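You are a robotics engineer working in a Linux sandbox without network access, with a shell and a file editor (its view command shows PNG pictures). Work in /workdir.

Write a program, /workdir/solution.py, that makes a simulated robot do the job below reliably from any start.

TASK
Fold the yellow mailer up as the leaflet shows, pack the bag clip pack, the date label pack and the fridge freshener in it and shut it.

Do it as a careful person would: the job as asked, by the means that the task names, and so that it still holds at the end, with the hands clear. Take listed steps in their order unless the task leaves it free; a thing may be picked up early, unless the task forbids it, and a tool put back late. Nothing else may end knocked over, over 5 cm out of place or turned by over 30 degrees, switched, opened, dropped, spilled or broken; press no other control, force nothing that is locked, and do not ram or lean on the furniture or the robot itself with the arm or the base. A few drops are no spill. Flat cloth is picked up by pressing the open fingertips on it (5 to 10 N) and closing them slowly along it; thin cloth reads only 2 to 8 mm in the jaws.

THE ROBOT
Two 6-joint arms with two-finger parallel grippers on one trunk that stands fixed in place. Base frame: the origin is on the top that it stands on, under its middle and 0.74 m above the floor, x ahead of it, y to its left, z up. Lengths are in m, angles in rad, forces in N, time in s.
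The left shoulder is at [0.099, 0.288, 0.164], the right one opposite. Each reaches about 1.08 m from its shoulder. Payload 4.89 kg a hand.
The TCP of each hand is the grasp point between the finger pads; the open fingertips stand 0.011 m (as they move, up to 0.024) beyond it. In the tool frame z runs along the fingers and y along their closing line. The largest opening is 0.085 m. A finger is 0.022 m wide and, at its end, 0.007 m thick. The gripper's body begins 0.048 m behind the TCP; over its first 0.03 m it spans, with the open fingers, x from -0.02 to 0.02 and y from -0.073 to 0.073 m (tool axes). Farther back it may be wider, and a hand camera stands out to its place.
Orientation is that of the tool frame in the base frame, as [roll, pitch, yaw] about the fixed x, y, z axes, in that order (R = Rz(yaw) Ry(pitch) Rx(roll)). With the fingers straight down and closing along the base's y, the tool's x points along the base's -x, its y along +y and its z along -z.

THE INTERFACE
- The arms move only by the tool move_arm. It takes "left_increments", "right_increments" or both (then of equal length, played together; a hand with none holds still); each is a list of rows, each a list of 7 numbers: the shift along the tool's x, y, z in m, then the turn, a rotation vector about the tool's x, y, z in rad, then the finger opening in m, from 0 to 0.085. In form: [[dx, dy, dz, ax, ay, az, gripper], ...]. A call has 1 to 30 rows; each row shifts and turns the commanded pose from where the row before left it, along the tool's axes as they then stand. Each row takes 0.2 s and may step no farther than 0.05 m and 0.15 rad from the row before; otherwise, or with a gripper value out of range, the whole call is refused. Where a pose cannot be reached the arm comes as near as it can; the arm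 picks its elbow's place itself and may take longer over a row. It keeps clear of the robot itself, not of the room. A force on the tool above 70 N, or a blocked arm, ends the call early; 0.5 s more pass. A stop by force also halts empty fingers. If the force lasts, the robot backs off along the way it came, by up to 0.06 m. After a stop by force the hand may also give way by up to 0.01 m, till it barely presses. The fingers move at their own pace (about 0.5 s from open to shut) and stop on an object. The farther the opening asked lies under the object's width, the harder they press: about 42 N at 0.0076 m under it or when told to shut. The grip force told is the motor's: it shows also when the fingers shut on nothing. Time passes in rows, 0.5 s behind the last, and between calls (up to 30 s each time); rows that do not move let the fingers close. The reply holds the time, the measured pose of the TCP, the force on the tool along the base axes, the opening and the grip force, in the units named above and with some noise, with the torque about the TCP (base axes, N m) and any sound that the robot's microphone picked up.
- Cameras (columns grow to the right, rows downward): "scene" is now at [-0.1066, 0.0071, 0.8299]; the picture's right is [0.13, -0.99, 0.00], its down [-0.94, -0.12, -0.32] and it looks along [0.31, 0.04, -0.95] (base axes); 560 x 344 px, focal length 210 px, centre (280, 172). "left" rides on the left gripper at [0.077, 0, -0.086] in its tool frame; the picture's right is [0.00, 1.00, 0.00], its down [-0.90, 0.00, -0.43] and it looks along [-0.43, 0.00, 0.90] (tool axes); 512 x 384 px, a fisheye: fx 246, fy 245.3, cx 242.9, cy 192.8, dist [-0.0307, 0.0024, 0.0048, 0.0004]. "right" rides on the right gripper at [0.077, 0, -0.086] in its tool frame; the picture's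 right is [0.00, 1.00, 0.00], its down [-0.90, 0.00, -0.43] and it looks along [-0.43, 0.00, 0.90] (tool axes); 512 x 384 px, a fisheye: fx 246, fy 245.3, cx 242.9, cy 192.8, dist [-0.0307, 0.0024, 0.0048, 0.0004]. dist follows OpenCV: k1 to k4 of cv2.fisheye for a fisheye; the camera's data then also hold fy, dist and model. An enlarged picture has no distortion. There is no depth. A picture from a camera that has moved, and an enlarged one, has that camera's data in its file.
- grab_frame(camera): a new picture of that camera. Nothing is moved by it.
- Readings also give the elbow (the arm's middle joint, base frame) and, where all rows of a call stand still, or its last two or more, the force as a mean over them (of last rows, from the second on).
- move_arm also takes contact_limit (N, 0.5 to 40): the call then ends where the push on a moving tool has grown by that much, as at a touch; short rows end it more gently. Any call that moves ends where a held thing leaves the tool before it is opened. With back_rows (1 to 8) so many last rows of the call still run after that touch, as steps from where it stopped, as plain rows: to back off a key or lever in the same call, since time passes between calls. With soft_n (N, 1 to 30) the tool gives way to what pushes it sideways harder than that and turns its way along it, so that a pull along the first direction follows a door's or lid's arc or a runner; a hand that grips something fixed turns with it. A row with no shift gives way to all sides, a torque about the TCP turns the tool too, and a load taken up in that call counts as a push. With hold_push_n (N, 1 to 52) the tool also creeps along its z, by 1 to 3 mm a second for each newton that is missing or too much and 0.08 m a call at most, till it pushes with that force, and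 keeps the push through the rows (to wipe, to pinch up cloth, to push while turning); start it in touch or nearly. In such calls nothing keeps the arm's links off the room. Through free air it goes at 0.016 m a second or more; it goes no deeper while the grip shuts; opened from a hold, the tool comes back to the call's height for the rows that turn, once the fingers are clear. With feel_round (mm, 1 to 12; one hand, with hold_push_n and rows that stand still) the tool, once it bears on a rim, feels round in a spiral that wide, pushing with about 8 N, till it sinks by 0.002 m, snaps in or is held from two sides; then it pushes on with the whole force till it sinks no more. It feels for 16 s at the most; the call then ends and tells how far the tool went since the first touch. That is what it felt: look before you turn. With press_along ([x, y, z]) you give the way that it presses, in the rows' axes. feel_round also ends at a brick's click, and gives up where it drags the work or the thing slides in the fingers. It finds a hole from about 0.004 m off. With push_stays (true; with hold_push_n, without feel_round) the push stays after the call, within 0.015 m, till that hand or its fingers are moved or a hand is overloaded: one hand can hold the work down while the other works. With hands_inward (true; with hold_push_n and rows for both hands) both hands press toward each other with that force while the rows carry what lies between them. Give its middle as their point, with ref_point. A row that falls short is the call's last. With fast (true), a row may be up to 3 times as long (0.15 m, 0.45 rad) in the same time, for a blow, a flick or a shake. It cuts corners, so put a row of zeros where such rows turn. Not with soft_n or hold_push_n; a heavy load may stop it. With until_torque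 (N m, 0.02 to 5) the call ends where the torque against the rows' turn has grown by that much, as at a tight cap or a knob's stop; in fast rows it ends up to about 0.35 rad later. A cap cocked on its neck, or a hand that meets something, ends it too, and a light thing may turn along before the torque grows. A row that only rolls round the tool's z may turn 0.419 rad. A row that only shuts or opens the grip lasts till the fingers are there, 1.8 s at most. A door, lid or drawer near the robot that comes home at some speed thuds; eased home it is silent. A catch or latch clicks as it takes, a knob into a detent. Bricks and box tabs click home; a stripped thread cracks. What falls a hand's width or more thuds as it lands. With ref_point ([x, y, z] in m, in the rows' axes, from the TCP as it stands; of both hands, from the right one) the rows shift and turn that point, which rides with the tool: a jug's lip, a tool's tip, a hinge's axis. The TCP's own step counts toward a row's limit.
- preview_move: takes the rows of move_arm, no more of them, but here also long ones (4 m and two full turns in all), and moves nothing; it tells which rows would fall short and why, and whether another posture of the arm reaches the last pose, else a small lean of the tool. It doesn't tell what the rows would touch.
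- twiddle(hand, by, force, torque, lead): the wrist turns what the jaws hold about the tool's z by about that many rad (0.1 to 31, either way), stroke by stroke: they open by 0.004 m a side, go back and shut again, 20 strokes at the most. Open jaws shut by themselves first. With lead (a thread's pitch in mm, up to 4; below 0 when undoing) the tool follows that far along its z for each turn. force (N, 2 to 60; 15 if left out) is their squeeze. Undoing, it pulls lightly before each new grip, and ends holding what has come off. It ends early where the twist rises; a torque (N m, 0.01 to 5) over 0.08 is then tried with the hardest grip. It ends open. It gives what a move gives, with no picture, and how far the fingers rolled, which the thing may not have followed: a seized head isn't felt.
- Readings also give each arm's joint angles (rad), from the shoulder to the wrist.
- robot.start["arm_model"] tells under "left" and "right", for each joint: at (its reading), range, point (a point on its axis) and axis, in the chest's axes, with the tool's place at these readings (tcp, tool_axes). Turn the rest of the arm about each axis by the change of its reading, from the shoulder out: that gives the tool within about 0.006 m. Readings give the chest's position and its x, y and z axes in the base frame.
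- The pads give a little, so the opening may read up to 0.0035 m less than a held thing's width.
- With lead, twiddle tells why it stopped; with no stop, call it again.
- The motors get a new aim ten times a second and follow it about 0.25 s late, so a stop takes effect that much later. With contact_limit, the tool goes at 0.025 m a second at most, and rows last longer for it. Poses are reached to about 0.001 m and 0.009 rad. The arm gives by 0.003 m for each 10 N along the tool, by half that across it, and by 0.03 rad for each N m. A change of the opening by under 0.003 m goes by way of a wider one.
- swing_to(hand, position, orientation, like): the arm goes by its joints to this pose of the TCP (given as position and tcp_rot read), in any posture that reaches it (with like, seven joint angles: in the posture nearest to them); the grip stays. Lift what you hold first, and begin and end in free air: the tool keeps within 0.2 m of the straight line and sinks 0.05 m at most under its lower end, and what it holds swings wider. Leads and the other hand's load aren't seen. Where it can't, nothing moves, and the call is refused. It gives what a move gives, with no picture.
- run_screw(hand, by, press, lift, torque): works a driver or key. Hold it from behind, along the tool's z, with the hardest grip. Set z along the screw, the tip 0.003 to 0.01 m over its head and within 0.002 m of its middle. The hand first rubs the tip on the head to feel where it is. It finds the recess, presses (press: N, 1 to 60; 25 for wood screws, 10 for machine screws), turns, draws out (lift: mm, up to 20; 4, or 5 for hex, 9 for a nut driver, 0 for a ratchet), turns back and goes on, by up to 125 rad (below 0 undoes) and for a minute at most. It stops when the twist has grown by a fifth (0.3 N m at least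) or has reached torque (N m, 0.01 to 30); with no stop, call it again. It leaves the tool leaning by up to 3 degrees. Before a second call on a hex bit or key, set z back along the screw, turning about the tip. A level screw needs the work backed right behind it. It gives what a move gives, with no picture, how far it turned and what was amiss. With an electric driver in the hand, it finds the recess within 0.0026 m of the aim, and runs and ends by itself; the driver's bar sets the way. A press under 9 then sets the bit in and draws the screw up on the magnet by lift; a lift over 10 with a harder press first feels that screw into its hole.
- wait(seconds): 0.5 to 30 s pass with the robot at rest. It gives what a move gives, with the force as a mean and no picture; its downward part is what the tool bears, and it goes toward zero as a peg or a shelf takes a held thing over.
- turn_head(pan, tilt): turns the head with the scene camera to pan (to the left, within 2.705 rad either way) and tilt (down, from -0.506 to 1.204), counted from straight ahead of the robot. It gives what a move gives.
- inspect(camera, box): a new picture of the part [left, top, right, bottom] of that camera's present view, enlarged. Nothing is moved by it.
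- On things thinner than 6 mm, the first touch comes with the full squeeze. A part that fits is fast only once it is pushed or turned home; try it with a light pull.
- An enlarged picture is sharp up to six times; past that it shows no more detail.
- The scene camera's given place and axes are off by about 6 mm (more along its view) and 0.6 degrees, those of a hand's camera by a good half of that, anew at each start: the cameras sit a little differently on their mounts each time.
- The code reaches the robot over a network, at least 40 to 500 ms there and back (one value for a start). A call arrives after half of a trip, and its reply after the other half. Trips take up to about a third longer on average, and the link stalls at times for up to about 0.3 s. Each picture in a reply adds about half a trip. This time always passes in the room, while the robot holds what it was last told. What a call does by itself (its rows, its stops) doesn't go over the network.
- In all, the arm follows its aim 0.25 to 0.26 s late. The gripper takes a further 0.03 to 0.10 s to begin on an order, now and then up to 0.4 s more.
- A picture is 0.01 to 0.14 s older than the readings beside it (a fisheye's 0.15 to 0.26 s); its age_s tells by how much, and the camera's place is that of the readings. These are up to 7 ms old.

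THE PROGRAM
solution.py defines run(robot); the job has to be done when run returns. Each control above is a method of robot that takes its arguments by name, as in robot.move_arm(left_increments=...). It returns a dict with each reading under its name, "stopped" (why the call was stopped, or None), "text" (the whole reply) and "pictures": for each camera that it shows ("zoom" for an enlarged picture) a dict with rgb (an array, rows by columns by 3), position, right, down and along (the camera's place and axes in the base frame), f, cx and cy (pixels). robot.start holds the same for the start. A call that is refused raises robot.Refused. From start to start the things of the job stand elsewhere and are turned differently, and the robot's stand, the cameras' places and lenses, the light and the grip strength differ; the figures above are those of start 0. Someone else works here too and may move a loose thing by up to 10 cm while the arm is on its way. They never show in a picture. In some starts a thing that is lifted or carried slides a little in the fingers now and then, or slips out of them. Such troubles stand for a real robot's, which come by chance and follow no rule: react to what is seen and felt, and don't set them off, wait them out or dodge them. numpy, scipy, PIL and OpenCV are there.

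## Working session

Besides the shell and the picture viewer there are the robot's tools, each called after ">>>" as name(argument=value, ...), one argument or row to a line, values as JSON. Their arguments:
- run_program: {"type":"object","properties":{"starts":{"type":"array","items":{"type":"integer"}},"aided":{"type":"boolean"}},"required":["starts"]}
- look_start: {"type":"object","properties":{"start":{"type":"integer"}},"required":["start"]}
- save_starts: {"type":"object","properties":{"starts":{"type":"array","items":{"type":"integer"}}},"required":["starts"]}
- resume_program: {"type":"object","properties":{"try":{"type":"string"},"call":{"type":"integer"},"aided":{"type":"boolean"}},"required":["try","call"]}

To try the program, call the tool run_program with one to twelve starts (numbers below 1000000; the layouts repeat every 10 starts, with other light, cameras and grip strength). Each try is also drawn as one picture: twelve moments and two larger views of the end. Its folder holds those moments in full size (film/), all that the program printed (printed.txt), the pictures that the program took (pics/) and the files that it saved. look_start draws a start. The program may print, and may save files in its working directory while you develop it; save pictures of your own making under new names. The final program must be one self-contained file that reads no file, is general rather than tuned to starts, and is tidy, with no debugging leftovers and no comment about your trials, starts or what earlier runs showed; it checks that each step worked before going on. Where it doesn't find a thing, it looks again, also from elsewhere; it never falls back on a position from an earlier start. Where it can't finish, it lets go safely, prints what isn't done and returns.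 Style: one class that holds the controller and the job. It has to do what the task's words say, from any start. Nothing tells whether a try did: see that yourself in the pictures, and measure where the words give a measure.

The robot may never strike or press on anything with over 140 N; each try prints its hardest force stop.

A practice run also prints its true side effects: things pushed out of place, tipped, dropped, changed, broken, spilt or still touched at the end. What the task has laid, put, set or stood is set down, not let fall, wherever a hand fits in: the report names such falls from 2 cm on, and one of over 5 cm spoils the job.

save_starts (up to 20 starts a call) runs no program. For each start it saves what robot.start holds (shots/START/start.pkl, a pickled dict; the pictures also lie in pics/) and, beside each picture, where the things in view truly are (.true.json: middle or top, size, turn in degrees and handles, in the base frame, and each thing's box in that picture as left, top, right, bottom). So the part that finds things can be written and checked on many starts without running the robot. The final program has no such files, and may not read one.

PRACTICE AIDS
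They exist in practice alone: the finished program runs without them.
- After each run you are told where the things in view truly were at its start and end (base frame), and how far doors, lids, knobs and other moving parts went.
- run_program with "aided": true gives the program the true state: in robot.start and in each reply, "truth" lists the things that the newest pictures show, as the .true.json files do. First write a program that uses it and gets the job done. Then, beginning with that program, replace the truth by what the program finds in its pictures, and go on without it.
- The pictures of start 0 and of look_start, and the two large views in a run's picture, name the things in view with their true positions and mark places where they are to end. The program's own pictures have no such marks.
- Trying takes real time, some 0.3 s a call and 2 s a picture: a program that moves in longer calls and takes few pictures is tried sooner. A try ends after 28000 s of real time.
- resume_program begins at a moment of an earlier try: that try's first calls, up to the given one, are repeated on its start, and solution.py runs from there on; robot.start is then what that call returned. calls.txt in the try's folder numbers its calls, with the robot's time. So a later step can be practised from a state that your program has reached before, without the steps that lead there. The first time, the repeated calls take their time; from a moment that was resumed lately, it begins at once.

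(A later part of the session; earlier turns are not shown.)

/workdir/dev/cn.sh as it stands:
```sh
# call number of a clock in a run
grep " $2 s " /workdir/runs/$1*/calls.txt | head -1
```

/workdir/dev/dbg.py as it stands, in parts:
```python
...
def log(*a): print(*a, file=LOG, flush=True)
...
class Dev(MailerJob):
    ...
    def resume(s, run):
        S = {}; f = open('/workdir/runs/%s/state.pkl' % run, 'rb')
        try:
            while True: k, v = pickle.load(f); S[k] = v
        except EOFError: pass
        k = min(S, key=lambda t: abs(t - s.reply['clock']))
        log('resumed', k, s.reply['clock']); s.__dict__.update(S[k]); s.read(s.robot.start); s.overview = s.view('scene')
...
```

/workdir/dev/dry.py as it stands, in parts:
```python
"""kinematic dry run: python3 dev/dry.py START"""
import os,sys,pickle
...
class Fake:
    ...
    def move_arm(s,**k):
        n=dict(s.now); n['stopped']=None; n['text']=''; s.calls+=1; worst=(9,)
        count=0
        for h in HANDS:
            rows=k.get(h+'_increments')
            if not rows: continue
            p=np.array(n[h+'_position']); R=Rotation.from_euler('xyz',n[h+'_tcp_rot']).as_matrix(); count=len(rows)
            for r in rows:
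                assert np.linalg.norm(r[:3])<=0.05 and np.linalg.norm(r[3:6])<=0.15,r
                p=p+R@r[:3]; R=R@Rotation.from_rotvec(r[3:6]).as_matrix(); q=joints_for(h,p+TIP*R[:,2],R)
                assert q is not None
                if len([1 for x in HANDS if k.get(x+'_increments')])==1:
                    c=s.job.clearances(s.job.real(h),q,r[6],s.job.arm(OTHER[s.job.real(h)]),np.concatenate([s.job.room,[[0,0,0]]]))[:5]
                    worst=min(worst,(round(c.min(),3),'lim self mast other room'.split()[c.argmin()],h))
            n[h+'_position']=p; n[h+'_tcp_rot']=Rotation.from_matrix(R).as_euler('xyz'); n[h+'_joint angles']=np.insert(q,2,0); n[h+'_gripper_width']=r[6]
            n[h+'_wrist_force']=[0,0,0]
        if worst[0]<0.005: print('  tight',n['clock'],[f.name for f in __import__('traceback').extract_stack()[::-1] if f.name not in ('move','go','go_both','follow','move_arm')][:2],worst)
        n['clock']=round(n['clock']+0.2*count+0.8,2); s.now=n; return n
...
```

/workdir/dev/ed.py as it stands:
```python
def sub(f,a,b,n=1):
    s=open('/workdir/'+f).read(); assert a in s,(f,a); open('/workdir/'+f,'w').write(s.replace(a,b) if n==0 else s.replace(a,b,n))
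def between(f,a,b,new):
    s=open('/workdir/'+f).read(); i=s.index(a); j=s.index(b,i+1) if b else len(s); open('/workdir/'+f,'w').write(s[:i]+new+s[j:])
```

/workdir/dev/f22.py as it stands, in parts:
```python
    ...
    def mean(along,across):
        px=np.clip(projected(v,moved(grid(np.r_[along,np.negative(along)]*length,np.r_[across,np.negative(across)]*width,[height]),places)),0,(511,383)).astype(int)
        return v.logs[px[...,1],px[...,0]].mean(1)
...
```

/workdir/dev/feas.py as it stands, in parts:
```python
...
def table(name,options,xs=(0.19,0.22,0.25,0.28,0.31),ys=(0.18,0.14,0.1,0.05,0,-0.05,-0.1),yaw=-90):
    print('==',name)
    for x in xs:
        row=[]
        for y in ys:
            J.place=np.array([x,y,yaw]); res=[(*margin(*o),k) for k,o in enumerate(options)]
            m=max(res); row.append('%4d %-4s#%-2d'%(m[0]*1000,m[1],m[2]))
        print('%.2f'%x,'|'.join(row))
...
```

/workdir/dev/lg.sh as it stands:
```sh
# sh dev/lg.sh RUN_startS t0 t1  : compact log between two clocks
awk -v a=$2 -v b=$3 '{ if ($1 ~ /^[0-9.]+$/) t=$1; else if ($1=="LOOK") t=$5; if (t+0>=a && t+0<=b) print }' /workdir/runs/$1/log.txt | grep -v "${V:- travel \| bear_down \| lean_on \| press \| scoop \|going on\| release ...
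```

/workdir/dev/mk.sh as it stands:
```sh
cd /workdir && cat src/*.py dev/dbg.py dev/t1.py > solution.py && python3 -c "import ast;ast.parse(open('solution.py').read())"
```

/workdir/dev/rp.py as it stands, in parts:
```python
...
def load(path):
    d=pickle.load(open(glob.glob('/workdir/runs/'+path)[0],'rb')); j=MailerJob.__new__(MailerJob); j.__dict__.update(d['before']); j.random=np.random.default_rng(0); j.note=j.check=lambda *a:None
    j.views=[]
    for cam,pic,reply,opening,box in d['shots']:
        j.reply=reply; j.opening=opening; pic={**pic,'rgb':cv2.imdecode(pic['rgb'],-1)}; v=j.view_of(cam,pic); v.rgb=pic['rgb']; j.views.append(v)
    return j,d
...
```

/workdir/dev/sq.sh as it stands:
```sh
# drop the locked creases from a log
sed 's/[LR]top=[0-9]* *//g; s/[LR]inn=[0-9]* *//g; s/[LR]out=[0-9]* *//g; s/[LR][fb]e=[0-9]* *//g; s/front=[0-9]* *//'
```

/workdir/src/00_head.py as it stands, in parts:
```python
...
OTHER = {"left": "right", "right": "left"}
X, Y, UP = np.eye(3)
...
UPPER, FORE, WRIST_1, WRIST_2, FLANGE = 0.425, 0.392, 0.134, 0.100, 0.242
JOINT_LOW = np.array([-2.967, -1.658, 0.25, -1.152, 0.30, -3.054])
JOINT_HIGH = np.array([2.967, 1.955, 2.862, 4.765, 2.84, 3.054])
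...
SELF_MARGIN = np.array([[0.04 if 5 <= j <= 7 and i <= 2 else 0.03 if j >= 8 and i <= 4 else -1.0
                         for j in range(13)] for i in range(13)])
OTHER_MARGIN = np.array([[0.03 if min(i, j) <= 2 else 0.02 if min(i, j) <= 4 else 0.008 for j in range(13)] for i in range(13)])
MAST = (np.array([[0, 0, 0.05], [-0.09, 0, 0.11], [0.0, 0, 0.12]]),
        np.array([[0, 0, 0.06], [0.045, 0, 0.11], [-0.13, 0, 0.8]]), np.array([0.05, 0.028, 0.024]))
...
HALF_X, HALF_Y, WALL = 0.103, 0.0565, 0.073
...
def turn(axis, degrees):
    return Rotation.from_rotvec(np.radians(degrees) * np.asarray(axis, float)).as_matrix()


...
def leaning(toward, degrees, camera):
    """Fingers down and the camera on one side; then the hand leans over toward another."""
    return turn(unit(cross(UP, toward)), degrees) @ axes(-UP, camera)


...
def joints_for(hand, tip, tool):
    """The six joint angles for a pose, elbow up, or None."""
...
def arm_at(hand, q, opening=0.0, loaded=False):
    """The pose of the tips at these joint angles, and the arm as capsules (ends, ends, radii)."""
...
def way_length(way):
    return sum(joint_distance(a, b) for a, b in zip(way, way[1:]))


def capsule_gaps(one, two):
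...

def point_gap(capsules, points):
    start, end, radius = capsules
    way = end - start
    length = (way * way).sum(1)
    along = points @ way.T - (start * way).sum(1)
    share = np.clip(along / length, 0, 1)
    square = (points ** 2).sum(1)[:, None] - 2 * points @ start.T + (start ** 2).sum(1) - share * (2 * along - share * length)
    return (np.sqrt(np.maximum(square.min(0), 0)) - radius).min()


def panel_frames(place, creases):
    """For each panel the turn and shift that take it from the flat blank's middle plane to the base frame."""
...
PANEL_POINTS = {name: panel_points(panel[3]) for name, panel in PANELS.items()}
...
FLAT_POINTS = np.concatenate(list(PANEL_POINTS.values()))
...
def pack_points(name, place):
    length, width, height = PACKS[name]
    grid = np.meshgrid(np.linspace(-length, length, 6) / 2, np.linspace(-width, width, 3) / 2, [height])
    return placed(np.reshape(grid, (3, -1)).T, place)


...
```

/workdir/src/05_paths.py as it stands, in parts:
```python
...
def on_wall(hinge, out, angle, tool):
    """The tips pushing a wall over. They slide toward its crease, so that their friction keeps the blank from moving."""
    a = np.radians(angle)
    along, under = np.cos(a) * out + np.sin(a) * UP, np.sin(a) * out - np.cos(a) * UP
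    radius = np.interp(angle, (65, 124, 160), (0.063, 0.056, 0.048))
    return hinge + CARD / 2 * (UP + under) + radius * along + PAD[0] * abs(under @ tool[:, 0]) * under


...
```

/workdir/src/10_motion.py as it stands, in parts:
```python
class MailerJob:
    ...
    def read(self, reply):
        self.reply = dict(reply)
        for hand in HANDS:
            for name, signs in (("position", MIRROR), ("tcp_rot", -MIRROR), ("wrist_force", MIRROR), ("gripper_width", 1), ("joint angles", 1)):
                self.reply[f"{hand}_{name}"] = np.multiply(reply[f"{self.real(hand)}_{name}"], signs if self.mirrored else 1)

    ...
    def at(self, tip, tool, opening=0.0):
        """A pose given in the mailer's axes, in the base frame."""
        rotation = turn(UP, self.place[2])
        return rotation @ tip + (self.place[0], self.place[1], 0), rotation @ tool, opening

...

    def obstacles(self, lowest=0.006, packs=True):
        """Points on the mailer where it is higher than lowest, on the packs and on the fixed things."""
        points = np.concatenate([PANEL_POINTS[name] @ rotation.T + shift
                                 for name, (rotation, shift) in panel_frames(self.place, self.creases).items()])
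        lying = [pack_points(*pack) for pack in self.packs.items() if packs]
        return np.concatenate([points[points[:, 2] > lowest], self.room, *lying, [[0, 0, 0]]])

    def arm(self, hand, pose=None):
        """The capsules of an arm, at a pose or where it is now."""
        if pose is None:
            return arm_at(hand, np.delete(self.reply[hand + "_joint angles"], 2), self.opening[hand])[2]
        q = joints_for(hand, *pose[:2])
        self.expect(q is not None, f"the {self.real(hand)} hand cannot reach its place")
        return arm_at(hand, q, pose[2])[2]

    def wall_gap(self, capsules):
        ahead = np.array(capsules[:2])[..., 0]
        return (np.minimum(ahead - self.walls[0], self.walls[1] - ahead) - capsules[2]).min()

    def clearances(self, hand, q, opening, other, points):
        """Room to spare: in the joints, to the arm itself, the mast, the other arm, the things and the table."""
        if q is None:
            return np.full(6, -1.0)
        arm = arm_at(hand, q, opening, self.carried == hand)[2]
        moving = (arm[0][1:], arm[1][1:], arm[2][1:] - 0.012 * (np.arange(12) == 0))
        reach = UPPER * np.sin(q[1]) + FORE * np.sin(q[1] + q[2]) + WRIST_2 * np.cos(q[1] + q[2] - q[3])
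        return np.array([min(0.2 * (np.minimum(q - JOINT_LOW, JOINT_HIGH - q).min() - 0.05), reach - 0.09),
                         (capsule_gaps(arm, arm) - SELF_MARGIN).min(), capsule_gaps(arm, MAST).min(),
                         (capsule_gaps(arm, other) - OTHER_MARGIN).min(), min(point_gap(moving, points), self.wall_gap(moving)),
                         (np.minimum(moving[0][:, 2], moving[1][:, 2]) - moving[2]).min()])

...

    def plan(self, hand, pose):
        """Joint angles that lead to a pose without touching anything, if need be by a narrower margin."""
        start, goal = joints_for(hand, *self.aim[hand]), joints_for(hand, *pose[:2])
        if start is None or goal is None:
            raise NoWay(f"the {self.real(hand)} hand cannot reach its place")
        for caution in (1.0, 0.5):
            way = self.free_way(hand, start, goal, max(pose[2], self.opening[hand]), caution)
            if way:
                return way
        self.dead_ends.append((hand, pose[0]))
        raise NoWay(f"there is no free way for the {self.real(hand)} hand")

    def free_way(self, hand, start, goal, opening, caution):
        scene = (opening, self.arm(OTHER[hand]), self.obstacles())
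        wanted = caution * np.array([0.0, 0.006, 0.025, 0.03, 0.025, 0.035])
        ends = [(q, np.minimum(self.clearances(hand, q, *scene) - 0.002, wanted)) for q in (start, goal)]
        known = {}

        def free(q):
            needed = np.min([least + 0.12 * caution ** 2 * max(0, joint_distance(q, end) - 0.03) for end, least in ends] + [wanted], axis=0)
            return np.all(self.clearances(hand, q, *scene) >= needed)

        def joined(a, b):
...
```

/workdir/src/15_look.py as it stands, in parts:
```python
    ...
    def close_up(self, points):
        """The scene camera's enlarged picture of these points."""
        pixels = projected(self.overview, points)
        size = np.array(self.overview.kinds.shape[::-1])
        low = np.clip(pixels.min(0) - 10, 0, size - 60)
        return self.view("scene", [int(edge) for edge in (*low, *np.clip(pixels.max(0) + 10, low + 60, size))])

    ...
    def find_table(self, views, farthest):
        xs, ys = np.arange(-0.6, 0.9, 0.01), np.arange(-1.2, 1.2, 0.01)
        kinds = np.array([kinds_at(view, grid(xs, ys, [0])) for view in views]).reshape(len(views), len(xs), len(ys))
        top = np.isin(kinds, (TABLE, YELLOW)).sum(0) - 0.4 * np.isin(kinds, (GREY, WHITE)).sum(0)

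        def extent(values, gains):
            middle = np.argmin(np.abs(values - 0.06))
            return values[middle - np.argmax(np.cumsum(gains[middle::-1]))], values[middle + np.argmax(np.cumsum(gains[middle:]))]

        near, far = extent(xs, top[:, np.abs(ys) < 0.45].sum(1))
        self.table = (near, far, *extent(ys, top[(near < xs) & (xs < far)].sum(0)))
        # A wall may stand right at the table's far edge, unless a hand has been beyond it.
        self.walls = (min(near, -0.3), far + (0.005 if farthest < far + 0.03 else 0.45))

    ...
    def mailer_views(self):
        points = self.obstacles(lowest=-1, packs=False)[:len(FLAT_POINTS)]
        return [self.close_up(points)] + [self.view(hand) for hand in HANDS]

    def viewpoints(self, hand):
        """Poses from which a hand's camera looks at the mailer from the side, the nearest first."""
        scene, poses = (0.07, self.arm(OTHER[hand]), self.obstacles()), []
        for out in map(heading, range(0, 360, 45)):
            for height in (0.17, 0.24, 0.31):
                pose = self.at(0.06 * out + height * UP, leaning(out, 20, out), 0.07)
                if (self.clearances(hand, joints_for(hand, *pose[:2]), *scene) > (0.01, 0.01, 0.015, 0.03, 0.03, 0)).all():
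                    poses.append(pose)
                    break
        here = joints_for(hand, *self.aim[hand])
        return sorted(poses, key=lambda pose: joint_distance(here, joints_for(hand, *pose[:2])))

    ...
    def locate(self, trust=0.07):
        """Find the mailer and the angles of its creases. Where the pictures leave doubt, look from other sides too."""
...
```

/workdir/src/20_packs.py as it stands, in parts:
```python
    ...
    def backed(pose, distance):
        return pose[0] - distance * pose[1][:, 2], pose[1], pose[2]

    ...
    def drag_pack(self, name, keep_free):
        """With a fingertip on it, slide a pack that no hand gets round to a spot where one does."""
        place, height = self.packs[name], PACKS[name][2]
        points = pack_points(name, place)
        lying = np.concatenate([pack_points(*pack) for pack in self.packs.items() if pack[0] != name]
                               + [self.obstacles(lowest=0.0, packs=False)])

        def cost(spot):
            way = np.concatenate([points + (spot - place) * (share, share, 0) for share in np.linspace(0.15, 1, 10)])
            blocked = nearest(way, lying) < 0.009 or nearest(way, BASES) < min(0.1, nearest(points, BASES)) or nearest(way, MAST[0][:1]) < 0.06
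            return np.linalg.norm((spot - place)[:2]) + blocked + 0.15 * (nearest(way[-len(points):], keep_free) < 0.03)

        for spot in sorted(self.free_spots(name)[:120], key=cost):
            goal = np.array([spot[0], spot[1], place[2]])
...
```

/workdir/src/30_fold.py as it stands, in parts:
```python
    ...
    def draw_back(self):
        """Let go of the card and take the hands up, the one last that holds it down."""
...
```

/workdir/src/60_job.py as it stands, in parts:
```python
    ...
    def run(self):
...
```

```bash
cd /workdir && awk '$1>=468 && $1<=484.3' runs/078_start49/log.txt | grep -v "^ " | cut -c1-150; grep -n "46[89]\.\|47[0-9]\.\|48[0-4]\." runs/078_start49/calls.txt | tr '\n' ';'; for r in runs/076_start3* runs/078_start4*; do echo $(basename $r) $(grep -m1 -A1 "fold_back" $r/log.txt | sed -E 's/.*fold_back l \[([^]]*)\]//; s/  +/ /g' | tr '\n' '|' | cut -c1-150); done
```

```text
468.1 raise_back l [ 57 145 266] e [ 2.   0.2 -0.9] F [0 0 0] w0.0 H[ 1 -1 22] 
478.1 travel l [ 80 146  76] e [-0.5  2.   1.8] F [-1  8  6] w0.0 H[ 0 -2 22] 
479.4 bear_down r [204   2  -2] e [-0.1  0.7 10.9] F [ 2 -3 34] w64.4/14N H[-2  7  4] 
484.2 fold_back l [80 25 40] e [ 0.2 11.3 14. ] F [-5 11 40] w0.0 H[ 4 -6 33] 
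257:257 468.1 s move_arm;258:258 468.2 s inspect;259:259 468.4 s grab_frame;260:260 468.6 s grab_frame;261:261 477.1 s move_arm;262:262 478.1 s move_arm;263:263 479.4 s move_arm;264:264 484.2 s move_arm;265:265 484.3 s grab_frame;076_start30 e [-0.7 3.3 6.9] F [-2 5 22] w0.0 H[ 1 -2 31] | TRUTH over M[-0. 0. 2.]/-90.0/t0 Rbe=-14 back=144 Rfe=-19 front=78 Lbe=-14|
076_start31 e [1.1 1.8 7. ] F [-3 4 24] w0.3 H[ 5 -3 32] | TRUTH over M[-0. -1. 2.]/-93.0/t0 Rbe=-14 back=144 Rfe=-18 front=79 Lbe=-14|
076_start32 e [0.6 3.2 7.1] F [-3 3 24] w0.3 H[ 1 -2 32] | TRUTH over M[ 1. -0. 2.]/-87.0/t0 Rbe=-13 back=144 Rfe=-20 front=79 Lbe=-13|
076_start33 e [0.9 2.8 7.3] F [-2 4 22] w0.1 H[ 1 -2 31] | TRUTH over M[-0. -0. 2.]/-91.0/t0 Rbe=-15 back=145 Rfe=-22 front=82 Lbe=-15|
076_start34 e [-1.7 2. 7.6] F [ 1 2 24] w0.0 H[ 3 -2 31] | TRUTH over M[-1. 0. 2.]/-89.0/t0 Rbe=-14 back=144 Rfe=-18 front=79 Lbe=-14|
076_start35 e [0.8 3.5 7.6] F [-3 3 24] w0.0 H[ 1 -5 32] | TRUTH over M[-1. 0. 2.]/-90.0/t0 Rbe=-14 back=144 Rfe=-19 lid=12 front=76 Lbe=-14|
076_start36 e [0.5 2.3 7.9] F [-2 3 22] w0.0 H[ 1 -2 32] | TRUTH over M[-1. 1. 2.]/-91.0/t0 Rbe=-12 back=143 Rfe=-20 lid=14 front=77 Lbe=-12|
076_start37 e [2.6 2.6 7.7] F [-3 4 24] w0.0 H[ 2 -3 31] | TRUTH over M[-2. 0. 2.]/-90.0/t0 Rbe=-13 back=144 Rfe=-20 lid=14 front=75 Lbe=-13|
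076_start38 e [0.9 2.5 8.1] F [ 1 3 24] w0.0 H[ 4 -2 31] | TRUTH over M[-1. 1. 2.]/-91.0/t0 Rbe=-14 back=144 Rfe=-18 lid=13 front=76 Lbe=-14|
076_start39
078_start40 e [2.7 1.3 8.3] F [ 0 2 22] w0.0 H[ 5 -3 31] | TRUTH over M[-0. 0. 2.]/-89.0/t0 Rbe=-13 back=144 Rfe=-17 front=78 Lbe=-13|
078_start41 e [-0.6 2.8 7.8] F [ 2 3 22] w0.1 H[ 1 -3 32] | TRUTH over M[-1. 1. 2.]/-92.0/t0 Rbe=-12 back=144 Rfe=-18 front=78 Lbe=-12|
078_start42 e [0.6 2.1 7.7] F [-2 4 21] w0.0 H[ 0 -3 29] | TRUTH over M[-0. 0. 2.]/-89.0/t0 Rbe=-15 back=144 Rfe=-21 front=80 Lbe=-15|
078_start43 e [0.1 1.8 8.4] F [ 2 3 22] w0.0 H[ 5 -3 31] | TRUTH over M[ 0. -1. 2.]/-92.0/t0 Rbe=-12 back=143 Rfe=-19 front=78 Lbe=-12|
078_start44 e [0.5 3. 7.2] F [-3 3 23] w0.0 H[ 1 -4 33] | TRUTH over M[-0. -0. 2.]/-88.0/t0 Rbe=-14 back=144 Rfe=-20 front=80 Lbe=-14|
078_start45 e [1.4 2.8 8. ] F [-2 3 24] w0.0 H[ 0 -4 29] | TRUTH over M[-1. 1. 2.]/-89.0/t0 Rbe=-13 back=144 Rfe=-17 lid=14 front=75 Lbe=-13|
078_start46 e [0.9 3.2 7.3] F [-2 3 21] w0.0 H[ 5 -2 29] | TRUTH over M[-0. -1. 2.]/-91.0/t0 Rbe=-13 back=144 Rfe=-22 lid=12 front=79 Lbe=-13|
078_start47 e [0.3 3.2 7.6] F [-1 4 24] w0.0 H[-3 -4 32] | TRUTH over M[0. 1. 2.]/-90.0/t0 Rbe=-13 back=144 Rfe=-19 lid=14 front=75 Lbe=-13|
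078_start48 e [-0. 4.5 6.8] F [-2 4 23] w0.2 H[ 2 -3 32] | TRUTH over M[-0. -0. 2.]/-92.0/t0 Rbe=-13 back=144 Rfe=-20 lid=13 front=77 Lbe=-13|
078_start49 e [ 0.2 11.3 14. ] F [-5 11 40] w0.0 H[ 4 -6 33] | TRUTH over M[ 1. -11. 2.]/-90.0/t0 Rbe=2 Rfe=-20 lid=77 flap=68 front=79|
```

```bash
cd /workdir && cat > dev/f31.py <<'EOF'
exec(open('dev/rp.py').read())
j,d=load('078_start49/looks/033*'); j.__dict__.update(d['after']); j.reply=d['shots'][0][2]
hinge, start = np.array([0.08, HALF_Y, 0]), j.creases["back"]; tool=leaning(Y,46,Y)
pose=j.backed(j.at(on_wall(hinge,Y,start-10,tool),tool),.05)
dense=np.concatenate([np.concatenate([(PANEL_POINTS[n]-PANEL_POINTS[n].mean(0))*s+PANEL_POINTS[n].mean(0) for s in np.linspace(.1,1,10)])@R.T+sh for n,(R,sh) in panel_frames(j.place,j.creases).items() if n in('back','lid','flap',('wing',1),('wing',-1),('back ear',1),('back ear',-1))])
loc=lambda p:(turn(UP,-j.place[2])@(p-(*j.place[:2],0))*1000).round()
print(j.creases['back'],j.creases['lid'],j.walls,j.place)
for seed in range(8):
    j.random=np.random.default_rng(seed); way=j.plan('left',pose)
    qs=np.concatenate([np.linspace(a,b,20) for a,b in zip(way,way[1:])])
    g=[point_gap(arm_at('left',q)[2],dense) for q in qs]; k=np.argmin(g)
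    print(seed,len(way),'%.2f'%way_length(way),'min gap %.0f'%(1000*g[k]),'at',loc(arm_at('left',qs[k])[0]),'ends %.0f %.0f'%(1000*g[0],1000*g[-1]),[loc(arm_at('left',q)[0]) for q in way[1:-1:2]])
print(way[0],way[-1])
EOF
python3 dev/f31.py
```

```text
57.92204426752573 -0.42219688904231156 (-0.3, np.float64(0.7900000000000009)) [  0.201   0.151 -92.456]
0 6 0.41 min gap -11 at [ 77. 151. 158.] ends 57 24 [array([ 56., 145., 266.]), array([ 75., 151., 179.])]
1 5 0.42 min gap -11 at [ 78. 150. 163.] ends 57 24 [array([ 56., 145., 266.]), array([ 82., 148., 131.])]
2 6 0.42 min gap -11 at [ 78. 150. 163.] ends 57 24 [array([ 56., 145., 266.]), array([ 77., 150., 168.])]
3 5 0.41 min gap -11 at [ 73. 152. 184.] ends 57 24 [array([ 56., 145., 266.]), array([ 82., 148., 124.])]
4 8 0.42 min gap -11 at [ 78. 150. 159.] ends 57 24 [array([ 56., 145., 266.]), array([ 82., 148., 137.]), array([ 81., 148., 121.])]
5 7 0.42 min gap -12 at [ 73. 152. 185.] ends 57 24 [array([ 56., 145., 266.]), array([ 71., 152., 199.]), array([ 82., 148., 129.])]
6 9 0.42 min gap -11 at [ 75. 152. 178.] ends 57 24 [array([ 56., 145., 266.]), array([ 65., 150., 229.]), array([ 80., 149., 143.]), array([ 82., 148., 131.])]
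7 6 0.41 min gap -11 at [ 73. 152. 185.] ends 57 24 [array([ 56., 145., 266.]), array([ 81., 148., 121.])]
[0.402 0.196 1.501 1.033 1.342 0.284] [ 0.429  0.446  1.717  1.398  1.297 -2.866]
```

```bash
cd /workdir && cat >> dev/f31.py <<'EOF'
scene=(0.0,j.arm('right'),j.obstacles())
for q in qs[::8]: print(loc(arm_at('left',q)[0]),(j.clearances('left',q,*scene)*1000).round(),'%.0f'%(1000*point_gap(arm_at('left',q)[2],dense)),q[5].round(2))
print([j.free_way('left',way[0],way[-1],0.0,c) is not None for c in (1,.5)])
EOF
python3 dev/f31.py | tail -18
```

```text
5 7 0.42 min gap -12 at [ 73. 152. 185.] ends 57 24 [array([ 56., 145., 266.]), array([ 71., 152., 199.]), array([ 82., 148., 129.])]
6 9 0.42 min gap -11 at [ 75. 152. 178.] ends 57 24 [array([ 56., 145., 266.]), array([ 65., 150., 229.]), array([ 80., 149., 143.]), array([ 82., 148., 131.])]
7 6 0.41 min gap -11 at [ 73. 152. 185.] ends 57 24 [array([ 56., 145., 266.]), array([ 81., 148., 121.])]
[0.402 0.196 1.501 1.033 1.342 0.284] [ 0.429  0.446  1.717  1.398  1.297 -2.866]
[ 56. 145. 266.] [198.  79. 184. 191.  57. 114.] 57 0.28
[ 56. 145. 266.] [198.  79. 184. 191.  57. 114.] 57 0.28
[ 56. 145. 266.] [198.  79. 184. 191.  57. 114.] 57 0.28
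[ 63. 149. 237.] [197.  80. 184. 184.  30. 114.] 30 -0.38
[ 74. 152. 178.] [193.  81. 185. 165.  -3. 114.] -10 -1.7
[ 82. 148. 127.] [ 29.  81. 185. 137. -31. 114.] 1 -2.86
[ 82. 148. 125.] [ 29.  81. 185. 136. -33. 114.] 2 -2.86
[ 81. 148. 122.] [ 28.  81. 185. 136. -35. 114.] 4 -2.86
[ 81. 147. 113.] [ 28.  81. 185. 134. -37. 110.] 8 -2.86
[ 81. 146.  98.] [ 28.  81. 185. 132. -39.  94.] 15 -2.86
[ 80. 145.  84.] [ 28.  81. 185. 131. -37.  81.] 21 -2.87
[ 80. 145.  80.] [ 28.  81. 185. 130. -39.  77.] 22 -2.87
[ 80. 144.  76.] [ 28.  81. 185. 130. -38.  73.] 24 -2.87
[True, True]
```

```bash
cd /workdir && grep -n "clearances\|obstacles(" src/*.py | cut -c1-170; cat > dev/e1.py <<'EOF'
from ed import *
f='src/10_motion.py'
between(f,'    def obstacles(self','    def arm(self','''    def mailer_points(self):
        return np.concatenate([PANEL_POINTS[name] @ rotation.T + shift
                               for name, (rotation, shift) in panel_frames(self.place, self.creases).items()])

    def obstacles(self):
        """Points on the mailer where it stands up from the table, and on the packs."""
        points = self.mailer_points()
        return np.concatenate([points[points[:, 2] > 0.006], *[pack_points(*pack) for pack in self.packs.items()]])

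''')
between(f,'    def clearances(self','    def plan(self','''    def clearances(self, hand, q, opening, other, points=()):
        """Room to spare: in the joints, to the arm itself, the mast, the other arm, the leaflet, the walls, the points and the table."""
        if q is None:
            return np.full(8, -1.0)
        arm = arm_at(hand, q, opening, self.carried == hand)[2]
        moving = (arm[0][1:], arm[1][1:], arm[2][1:] - 0.012 * (np.arange(12) == 0))
        reach = UPPER * np.sin(q[1]) + FORE * np.sin(q[1] + q[2]) + WRIST_2 * np.cos(q[1] + q[2] - q[3])
        return np.array([min(0.2 * (np.minimum(q - JOINT_LOW, JOINT_HIGH - q).min() - 0.05), reach - 0.09),
                         (capsule_gaps(arm, arm) - SELF_MARGIN).min(), capsule_gaps(arm, MAST).min(),
                         (capsule_gaps(arm, other) - OTHER_MARGIN).min(), point_gap(moving, self.room), self.wall_gap(moving),
                         point_gap(moving, points), (np.minimum(moving[0][:, 2], moving[1][:, 2]) - moving[2]).min()])

    def room_for(self, hand, poses, other=None):
        """The least room that an arm has on these poses, not counting the mailer, the packs and the table."""
        other = other or self.arm(OTHER[hand])
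        joints = [joints_for(hand, tip, tool) for tip, tool, _ in poses]
        if any(q is None for q in joints) or np.abs(np.diff(joints + joints[-1:], axis=0)).max() > 2.5:
            return -1.0
        return min(self.clearances(hand, q, pose[2], other)[:6].min() for q, pose in zip(joints, poses))

''')
sub(f,'[0.0, 0.006, 0.025, 0.03, 0.025, 0.035]','[0.0, 0.006, 0.025, 0.03, 0.025, 0.025, 0.025, 0.035]')
sub('src/00_head.py','''def point_gap(capsules, points):
''','''def point_gap(capsules, points):
    if not len(points):
        return 1.0
''')
f='src/15_look.py'
sub(f,'''        points = self.obstacles(lowest=-1, packs=False)[:len(FLAT_POINTS)]
        return [self.close_up(points)]''','''        return [self.close_up(self.mailer_points())]''')
sub(f,'(0.01, 0.01, 0.015, 0.03, 0.03, 0)','(0.01, 0.01, 0.015, 0.03, 0.03, 0.03, 0.03, 0)')
sub('src/20_packs.py','''        lying = np.concatenate([pack_points(*pack) for pack in self.packs.items() if pack[0] != name]
                               + [self.obstacles(lowest=0.0, packs=False)])''','''        lying = np.concatenate([pack_points(*pack) for pack in self.packs.items() if pack[0] != name] + [self.mailer_points(), self.room])''')
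sub('src/15_look.py','''far + (0.005 if farthest < far + 0.03 else 0.45))''','''far + 0.005 if farthest < far + 0.03 else 0.88)''')
sub('dev/dry.py',",np.concatenate([s.job.room,[[0,0,0]]]))[:5]",")[:6]")
sub('dev/dry.py',"other room'","other room wall'")
EOF
(cd dev && python3 e1.py); grep -n "room\b" dev/room.py | head; python3 dev/f31.py 2>&1 | head -9; sed -n 1,40p dev/room.py | cut -c1-160
```

```text
src/10_motion.py:142:    def obstacles(self, lowest=0.006, packs=True):
src/10_motion.py:161:    def clearances(self, hand, q, opening, other, points):
src/10_motion.py:180:        return min(self.clearances(hand, q, pose[2], other, points)[:5].min() for q, pose in zip(joints, poses))
src/10_motion.py:195:        scene = (opening, self.arm(OTHER[hand]), self.obstacles())
src/10_motion.py:197:        ends = [(q, np.minimum(self.clearances(hand, q, *scene) - 0.002, wanted)) for q in (start, goal)]
src/10_motion.py:202:            return np.all(self.clearances(hand, q, *scene) >= needed)
src/15_look.py:215:        points = self.obstacles(lowest=-1, packs=False)[:len(FLAT_POINTS)]
src/15_look.py:220:        scene, poses = (0.07, self.arm(OTHER[hand]), self.obstacles()), []
src/15_look.py:224:                if (self.clearances(hand, joints_for(hand, *pose[:2]), *scene) > (0.01, 0.01, 0.015, 0.03, 0.03, 0)).all():
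src/20_packs.py:131:                               + [self.obstacles(lowest=0.0, packs=False)])
src/40_sides.py:11:                room = min(room, point_gap(tuple(part[:9] for part in self.arm(hand, pose)), self.obstacles()))
57.92204426752573 -0.42219688904231156 (-0.3, np.float64(0.7900000000000009)) [  0.201   0.151 -92.456]
0 9 0.60 min gap 24 at [ 80. 144.  75.] ends 57 24 [array([ 58., 143., 266.]), array([ 97., 252., 256.]), array([100., 245., 222.]), array([ 86., 160.,  96.])]
1 8 0.49 min gap 24 at [ 80. 144.  75.] ends 57 24 [array([ 61., 148., 269.]), array([ 81., 192., 255.]), array([ 97., 219., 205.])]
2 5 0.49 min gap 24 at [ 83. 156.  90.] ends 57 24 [array([ 56., 145., 266.]), array([101., 231., 243.])]
3 8 0.49 min gap 24 at [ 80. 144.  75.] ends 57 24 [array([ 56., 152., 263.]), array([ 39., 340., 198.]), array([ 75., 195.,  96.])]
4 5 0.45 min gap 24 at [ 80. 144.  75.] ends 57 24 [array([ 80., 240., 245.]), array([ 86., 187., 103.])]
5 5 0.55 min gap 24 at [ 80. 144.  75.] ends 57 24 [array([ 56., 145., 266.]), array([-13., 274., 201.])]
6 9 0.59 min gap 24 at [ 80. 144.  75.] ends 57 24 [array([ 43., 182., 267.]), array([ 92., 269., 201.]), array([102., 260., 140.]), array([ 93., 209.,  96.])]
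7 8 0.48 min gap 24 at [ 80. 144.  75.] ends 57 24 [array([ 56., 145., 266.]), array([ 61., 153., 263.]), array([ 79., 181., 248.])]
import json,numpy as np
from scipy.spatial.transform import Rotation
def room_points(n):
    """leaflet + wall from the truth, for dry runs"""
    L={5:(0.427,-0.448,-101),6:(0.469,-0.49,-102),7:(0.343,-0.623,-104),8:(0.444,-0.553,-101)}
    if n%10 not in L: return np.zeros((0,3))
    x,y,a=L[n%10]; R=Rotation.from_euler('z',a,degrees=True).as_matrix()
    P=[(u,v,z) for u in np.linspace(-.21,.21,12) for z in np.linspace(0.01,.265,8) for v in (-.0965+z*0.35,.0965-z*0.35)]
    W=[({7:0.60}.get(n%10,0.63),y,z) for y in np.arange(-0.5,0.6,0.05) for z in np.arange(0.05,0.7,0.05)]
    return np.concatenate([np.array(P)@R.T+(x,y,0),W])
```

```bash
cd /workdir && sed -i 's/far + 0.005 if farthest < far + 0.03 else 0.88)/far + (0.005 if farthest < far + 0.03 else 0.5))/' src/15_look.py; grep -A14 "MARK 5" runs/078_start42/log.txt | grep -v travel | sh dev/sq.sh | cut -c1-170; grep -B3 "RETRY" runs/078_start46/log.txt | cut -c1-200;  sh dev/cn.sh 078_start45 502.0; cat > dev/t1.py <<'EOF'


GUARD, CHECKS, UNTIL = False, True, 6
def main(j):
    j.resume('078_start45'); j.creases.update({("top", 1): 42, ("inner", 1): 72}); j.draw_back(); j.locate(trust=0.01); j.run(); log('END', j.reply['clock'])
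EOF
sh dev/mk.sh
```

```text
#### MARK 5 bend_lid_back () clock 614.4
  LOOK 36 confirm clock 620.3 pics 3 cpu 1 share 0.59 err [0.6 1.7 0.8]
624.4 hold_back_wall l [-92  57  29] e [-0.8  0.5  0.9] F [0 0 0] w39.9  
625.7 squeeze l [-92  56  29] e [ 0.1 -0.6 -0. ] F [-1  0  0] w3.3/16N  
628.8 bend_lid_back r [ 20 101 135] e [-0.2 -0.2  1.1] F [ 0 -3  4] w0.1 H[0 2 0] 
  TRUTH lid back M[14. 12.  5.]/-88.0/t3 -7 lid=-27 Lwin=12 back=90 -20 
630.9 bend_lid_back r [ 20  24 150] e [ 0.1  0.9 -0.1] F [ 0  0 -1] w0.1  
632.2 draw_back l [-91  56  29] e [ 0.3  0.1 -0. ] F [0 0 0] w44.7  
634.4 draw_back l [-174   57   86] e [ 0.6  0.8 -1.1] F [0 0 0] w44.7  
635.7 draw_back r [ 20   4 185] e [ 0.2 -0.  -0.1] F [0 0 1] w0.1  
704.3 take l [-415  185   61] e [0.2 0.3 1. ] F [0 1 0] w72.1  
  spot 5 [('dat', array([ 0.423,  0.411, 88.2  ]), np.float64(3.5)), ('fri', array([ 0.221, -0.661, 45.   ]), np.float64(3.7)), ('bag', array([ 0.004,  0.186, 76.05 ]), np.float64(4.6))]
  LOOK 39 find_packs clock 704.3 pics 6 cpu 1 dat [ 0.  -3.3 -0.8] fri [-0.7  2.   0. ] bag [ 2.4 -2.2 -0.9]
  note RETRY the date label pack was not taken up ['pack_in']
284 502.0 s move_arm
```

>>> resume_program(
  try="078_start45",
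  call=284,
  aided=true,
)

```text
start 45: the program ran to its end; ended at 1024 s after 227 calls; force stops 0; side effects: none; picture: runs/080_start45/film.png
truly, at the start (base frame, m): yellow mailer middle [0.193, -0.019, 0.002], turned -72.0 degrees; bag clip pack middle [0.088, 0.272, 0.009], turned -177.0 degrees; yellow mailer inside top [0.197, -0.018, 0.003], turned -72.0 degrees; date label pack middle [0.251, 0.233, 0.008], turned -133.0 degrees; fridge freshener middle [0.109, -0.266, 0.009], turned -61.0 degrees; yellow mailer right lid wing middle [0.405, -0.077, 0.002], turned to 0.0 degrees (shut 90.0, open 0.0); mailer leaflet middle [0.427, -0.448, 0.133], turned -101.0 degrees; yellow mailer left lid wing middle [0.333, 0.15, 0.002], turned to 0.0 degrees (shut 90.0, open 0.0); yellow mailer right back ear middle [0.318, -0.111, 0.002], turned to 0.0 degrees (shut 90.0, open 0.0); yellow mailer tuck flap middle [0.453, 0.063, 0.002], turned to -0.0 degrees (shut 90.0, open 0.0); yellow mailer lid middle [0.369, 0.037, 0.002], turned to -0.0 degrees (shut 90.0, open 0.0); yellow mailer right inner wall middle [0.26, -0.228, 0.002], turned to 0.0 degrees (shut 90.0, open 0.0); yellow mailer right wall top middle [0.248, -0.19, 0.002], turned to 0.0 degrees (shut 90.0, open 0.0)
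truly, at the end (base frame, m): yellow mailer middle [0.228, 0.161, 0.046], turned -104.0 degrees; bag clip pack middle [-0.029, 0.222, 0.009], turned -177.0 degrees; yellow mailer inside top [0.231, 0.16, 0.043], turned -104.0 degrees; date label pack middle [0.42, 0.4, 0.008], turned -180.0 degrees; fridge freshener middle [0.066, -0.221, 0.009], turned -61.0 degrees; yellow mailer left front ear middle [0.245, 0.285, 0.117], turned to -12.0 degrees (shut 90.0, open 0.0); mailer leaflet middle [0.427, -0.448, 0.133], turned -101.0 degrees; yellow mailer left inner wall middle [0.281, 0.373, 0.047], turned to -0.0 degrees (shut 90.0, open 0.0); yellow mailer left wall top middle [0.271, 0.335, 0.046], turned to -0.0 degrees (shut 90.0, open 0.0); yellow mailer left outer wall middle [0.262, 0.297, 0.046], turned to 0.5 degrees (shut 90.0, open 0.0); yellow mailer front wall middle [0.22, 0.163, 0.113], turned to 87.8 degrees (shut 90.0, open 0.0); yellow mailer left back ear middle [0.326, 0.265, 0.002], turned to 0.3 degrees (shut 90.0, open 0.0); yellow mailer left lid wing middle [0.414, 0.237, 0.01], turned to -7.5 degrees (shut 90.0, open 0.0)
truly, parts that move: yellow mailer right lid wing turns from 90 (shut) to 0 (open) degrees: 0 at the start, 0 to 0 on the way, 0 at the end; yellow mailer left lid wing turns from 90 (shut) to 0 (open) degrees: 0 at the start, -21.2 to 0 on the way, -7.5 at the end; yellow mailer right back ear turns from 90 (shut) to 0 (open) degrees: 0 at the start, 0 to 172 on the way, 127.3 at the end; yellow mailer tuck flap turns from 90 (shut) to 0 (open) degrees: -0 at the start, -0.9 to 1.1 on the way, -0.9 at the end; yellow mailer lid turns from 90 (shut) to 0 (open) degrees: -0 at the start, -0 to 12.2 on the way, 11.2 at the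 end; yellow mailer right inner wall turns from 90 (shut) to 0 (open) degrees: 0 at the start, 0 to 121.7 on the way, 116.5 at the end; yellow mailer right wall top turns from 90 (shut) to 0 (open) degrees: 0 at the start, 0 to 79.3 on the way, 62 at the end; yellow mailer right outer wall turns from 90 (shut) to 0 (open) degrees: 90.4 at the start, 51 to 90.4 on the way, 90.2 at the end
Not done: the first side wall, bending the lid back, the second side wall, packing the date label pack, packing the fridge freshener, packing the bag clip pack, shutting the lid (the mailer is not seen well enough).
```

```bash
cd /workdir && sh dev/lg.sh 080_start45 500 900 | grep -v "^LK.*confirm\|unpinch\|squeeze" | cut -c1-150 | head -90
```

```text
LK1 locate 504.7 pics 3 share 0.74 err [0.2 1.3 0.6] Lwin+26 Rinn-12 Rtop+12 Rwin-5 Rfe+9 flap+3
 M[1 -0 2.]/-91.0/t0 Lwin=-9 Rinn=72 Lbe=2 Rtop=40 Rfe=81 Rout=51
#### MARK 4 side_wall (1,) clock 504.7
519.7 roll_side r [109 2 58] e [-0.4 -2.2 6.2] F [-1 -8 16] w63.2/8N H[-1 -4 25] 
521.6 roll_side r [82 6 51] e [1.1 2.4 4.5] F [5 3 13] w66.9/10N H[-2 -5 24] 
 TRUTH rolled M[1 -0 2.]/-90.0/t0 Rinn=87 Rtop=23 Rout=83 Rfe=152 Rbe=149 front=91 back=78 Lfe=-16 Lbe=2
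530.8 pinch_front l [-40 -56 45] e [0.4 0.2 -0.2] F [0 0 -1] w35.3 H[1 1 9] 
540.6 hold_back_wall l [-94 57 30] e [-2.6 0.8 1.6] F [-6 1 2] w40.0 H[3 1 8] 
543.1 lock_side r [92 1 38] e [-1.3 1.3 2.4] F [-2 3 6] w62.6/5N H[2 0 3] 
548.7 lock_side r [92 1 38] e [-1 1.4 1.8] F [-3 2 6] w62.6/5N H[2 0 4] 
552.7 lock_side r [99 0 39] e [-0.7 0.3 2.7] F [-3 2 5] w56.1/4N H[2 -1 1] 
552.7 lock_side r [99 0 39] e [-0.7 0.3 2.7] F [-3 2 5] w56.1/4N H[2 -1 1] 
552.7 lock_side r [99 0 39] e [-0.7 0.3 2.7] F [-3 2 5] w56.1/4N H[2 -1 1] 
552.7 lock_side r [99 0 39] e [-0.7 0.3 2.7] F [-3 2 5] w56.1/4N H[2 -1 1] 
 TRUTH shut M[7 -4 2.]/-91.0/t0 Rinn=78 Rtop=42 Rout=84 Rfe=88 Rbe=172 Lwin=-10 front=79
559.2 lock_side r [98 0 40] e [-1.2 0.2 4.5] F [0 1 4] w56.1/3N 
562.1 lock_side r [99 1 19] e [-0.8 1 2.8] F [-1 -1 6] w72.1 
562.1 lock_side r [99 1 19] e [-0.8 1 2.8] F [-1 -1 6] w72.1 
567.7 lock_side r [99 1 18] e [-0.8 1 2.4] F [-1 0 6] w72.1 
568.7 press_home r [98 1 17] e [-1.1 1 4.6] F [-1 -1 11] w72.1 
569.7 press_home r [98 1 15] e [-1.6 1 6.1] F [-1 0 15] w72.1 
570.6 press_home r [98 1 15] e [-2 0.8 9.1] F [-1 -1 21] w72.1 
571.6 press_home r [97 1 14] e [-2.2 0.7 12 ] F [-1 -1 28] w72.1 
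572.6 press_home r [97 1 13] e [-2.8 0.5 14.8] F [0 -1 36] w72.1 
573.6 press_home r [97 0 13] e [-2.8 0.4 18 ] F [-1 -2 43] w72.2 
 TRUTH pressed M[7 -5 2.]/-91.0/t0 Rout=86 Rinn=76 Rfe=89 Rtop=53 Rbe=172 Lwin=-9 back=85 front=80
574.7 press_home r [97 0 13] e [-2.9 0.4 14.4] F [-4 -1 35] w72.6 H[2 1 0] 
575.7 press_home r [97 1 13] e [-2.8 0.5 11.1] F [-5 0 27] w72.3 
576.7 press_home r [97 1 13] e [-2.7 0.7 7.9] F [-6 0 20] w72.3 H[2 0 1] 
577.6 press_home r [97 1 13] e [-2.6 0.6 11.2] F [-5 -2 26] w72.3 
578.7 press_home r [97 1 13] e [-2.6 0.6 14.5] F [-3 -2 34] w72.3 
579.6 press_home r [97 1 13] e [-2.8 0.6 17.9] F [-1 -1 43] w72.8 
580.6 press_home r [96 0 12] e [-3 0.3 21 ] F [0 -2 50] w73.0 
 TRUTH pressed M[7 -5 2.]/-90.0/t0 Rout=86 Rinn=71 Rfe=89 Rtop=59 Rbe=172 Lwin=-9 front=80 back=85
581.7 press_home r [96 0 12] e [-3.2 0.3 17.4] F [-3 0 43] w73.5 
582.7 press_home r [96 1 13] e [-3.2 0.5 14 ] F [-3 -2 35] w73.5 
583.7 press_home r [96 1 13] e [-3.2 0.8 10.7] F [-5 -1 27] w73.1 
584.7 press_home r [96 1 13] e [-3.2 0.8 14.1] F [-4 -1 35] w73.1 H[2 0 1] 
585.7 press_home r [96 1 12] e [-3.2 0.6 17.4] F [-2 -2 42] w73.6 
586.6 press_home r [96 0 12] e [-3.2 0.1 20.5] F [-1 -2 49] w73.7 
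 TRUTH pressed M[8 -5 2.]/-90.0/t0 Rout=87 Rinn=66 Rfe=89 Rtop=64 Rbe=172 Lwin=-9 front=81 back=85
587.7 press_home r [96 0 12] e [-3.3 0.1 16.9] F [-2 -1 42] w73.7 
588.7 press_home r [96 0 12] e [-3.4 0.3 13.5] F [-4 0 32] w73.7 
589.7 press_home r [96 1 12] e [-3.3 0.6 10.2] F [-5 -1 26] w73.6 H[2 0 1] 
590.7 lock_side r [97 0 13] e [-2.6 0.4 5.1] F [-7 2 10] w72.8/2N H[3 -1 2] 
592.5 lock_side r [98 0 39] e [-1.6 -0.3 2.8] F [-6 0 4] w55.8/6N H[5 0 0] 
598.3 lock_side r [98 0 39] e [-1.2 -0.2 2.9] F [-6 1 5] w55.8/5N H[5 -2 1] 
599.1 lock_side r [98 0 39] e [-1.2 -0.2 2.9] F [-5 1 5] w55.8/5N H[5 0 1] 
 TRUTH shut M[11 -3 2.]/-89.0/t0 Rinn=74 Rtop=57 Rout=86 Rfe=89 Rbe=172 Lwin=-9 front=81
606.0 lock_side r [97 -1 40] e [-2.2 -0.5 4.3] F [0 0 4] w55.5/6N H[2 0 1] 
609.6 lock_side r [99 0 17] e [-0.1 -0.1 1.4] F [-1 -1 4] w65.6/2N 
609.6 lock_side r [99 0 17] e [-0.1 -0.1 1.4] F [-1 -1 4] w65.6/2N 
609.6 lock_side r [99 0 17] e [-0.1 -0.1 1.4] F [-1 -1 4] w65.6/2N 
615.2 lock_side r [99 0 18] e [-0.1 0.2 1.6] F [-1 0 4] w66.0/2N 
616.2 press_home r [99 0 14] e [-0.7 0.2 1.2] F [0 1 4] w68.8/2N 
617.1 press_home r [99 0 11] e [-0.3 -0.2 1.7] F [1 1 5] w71.9/2N H[2 1 0] 
618.1 press_home r [99 0 10] e [-0.2 0.1 4.9] F [-1 0 10] w72.2/2N 
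619.1 press_home r [99 0 10] e [-0.4 0.2 8.1] F [1 -1 18] w72.6/2N 
620.1 press_home r [99 0 9] e [-0.7 0.1 11 ] F [4 -2 28] w73.1 
621.1 press_home r [98 0 9] e [-1 0 14.1] F [3 -3 35] w73.7 
622.0 press_home r [98 0 8] e [-1.6 -0.1 16.7] F [2 -4 41] w74.6 
623.0 press_home r [98 0 8] e [-1.9 -0.3 19.8] F [2 -4 49] w75.3 
 TRUTH pressed M[10 -2 2.]/-89.0/t0 Rout=87 Rinn=66 Rfe=89 Rtop=66 Rbe=172 Lwin=-9 front=80 back=84
624.2 press_home r [97 0 8] e [-2.1 -0.3 16.3] F [0 -3 39] w75.6 
625.1 press_home r [97 0 8] e [-2.2 -0.3 12.9] F [-1 -2 33] w75.6 
626.1 press_home r [97 0 8] e [-2.2 0 9.6] F [-2 -1 24] w75.1 
627.1 press_home r [97 0 8] e [-2.2 -0.1 13 ] F [0 -3 32] w75.1 
628.1 press_home r [97 0 8] e [-2.3 -0.1 16.2] F [0 -3 40] w75.8 
629.0 press_home r [97 0 7] e [-2.5 -0.2 19.4] F [2 -5 46] w75.9 H[0 2 -1] 
 TRUTH pressed M[10 -2 2.]/-89.0/t0 Rout=88 Rinn=60 Rfe=89 Rtop=72 Rbe=172 Lwin=-9 front=80 back=84
630.1 press_home r [97 0 7] e [-2.7 -0.1 15.9] F [0 -4 40] w75.9 
631.1 press_home r [97 0 8] e [-2.8 0 12.5] F [-1 -2 30] w75.9 
632.1 press_home r [97 0 8] e [-2.6 0.2 9.2] F [-5 -1 22] w75.7 
633.1 press_home r [97 0 8] e [-2.5 0.1 12.6] F [-4 -1 29] w75.7 
634.1 press_home r [97 0 8] e [-2.5 0.1 16 ] F [-3 -3 37] w75.7 
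635.0 press_home r [97 0 7] e [-2.5 0 19.2] F [-2 -4 44] w76.0 
 TRUTH pressed M[10 -3 2.]/-89.0/t0 Rout=88 Rinn=58 Rfe=89 Rtop=75 Rbe=172 Lwin=-9 front=81 back=84
636.1 press_home r [97 0 7] e [-2.5 0 15.7] F [-3 -3 37] w76.0 
637.1 press_home r [97 0 7] e [-2.6 0.2 12.2] F [-1 -2 30] w76.0 
638.1 press_home r [97 0 7] e [-2.4 0.3 9 ] F [-5 0 23] w75.6 
639.1 lock_side r [98 0 9] e [-1.4 -0.1 4.1] F [-5 0 9] w74.0 H[2 1 1] 
641.2 lock_side r [99 0 38] e [-0.8 0.1 2.1] F [-2 0 3] w56.7/6N H[4 -1 1] 
646.7 lock_side r [99 0 38] e [-0.7 0.2 2.3] F [-3 2 4] w55.8/6N H[4 -2 1] 
647.6 lock_side r [99 0 38] e [-0.7 0.3 2.3] F [-4 1 4] w55.8/5N H[4 -2 1] 
 TRUTH shut M[12 -2 2.]/-88.0/t0 Lbe=-2 Rinn=84 Rtop=53 Rout=87 Rfe=89 Rbe=172 Lwin=-9 front=80
654.2 lock_side r [98 0 40] e [-1.5 0.1 4.1] F [-1 0 3] w54.8/4N H[2 0 0] 
656.5 lock_side r [101 -1 17] e [1.3 -1.1 1.5] F [8 -5 6] w31.2/8N H[-7 3 0] 
657.5 lock_side r [104 -1 18] e [4.1 -1 1.6] F [15 -2 8] w12.8/9N H[-12 4 1] 
662.3 press_home r [100 0 17] e [0.9 -0.2 4.7] F [1 0 3] w10.6/4N 1 (right hand): the held thing left the tool
662.3 press_home r [100 0 17] e [0.9 -0.2 4.7] F [1 0 3] w10.6/4N 1 (right hand): the held thing left the tool;
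```

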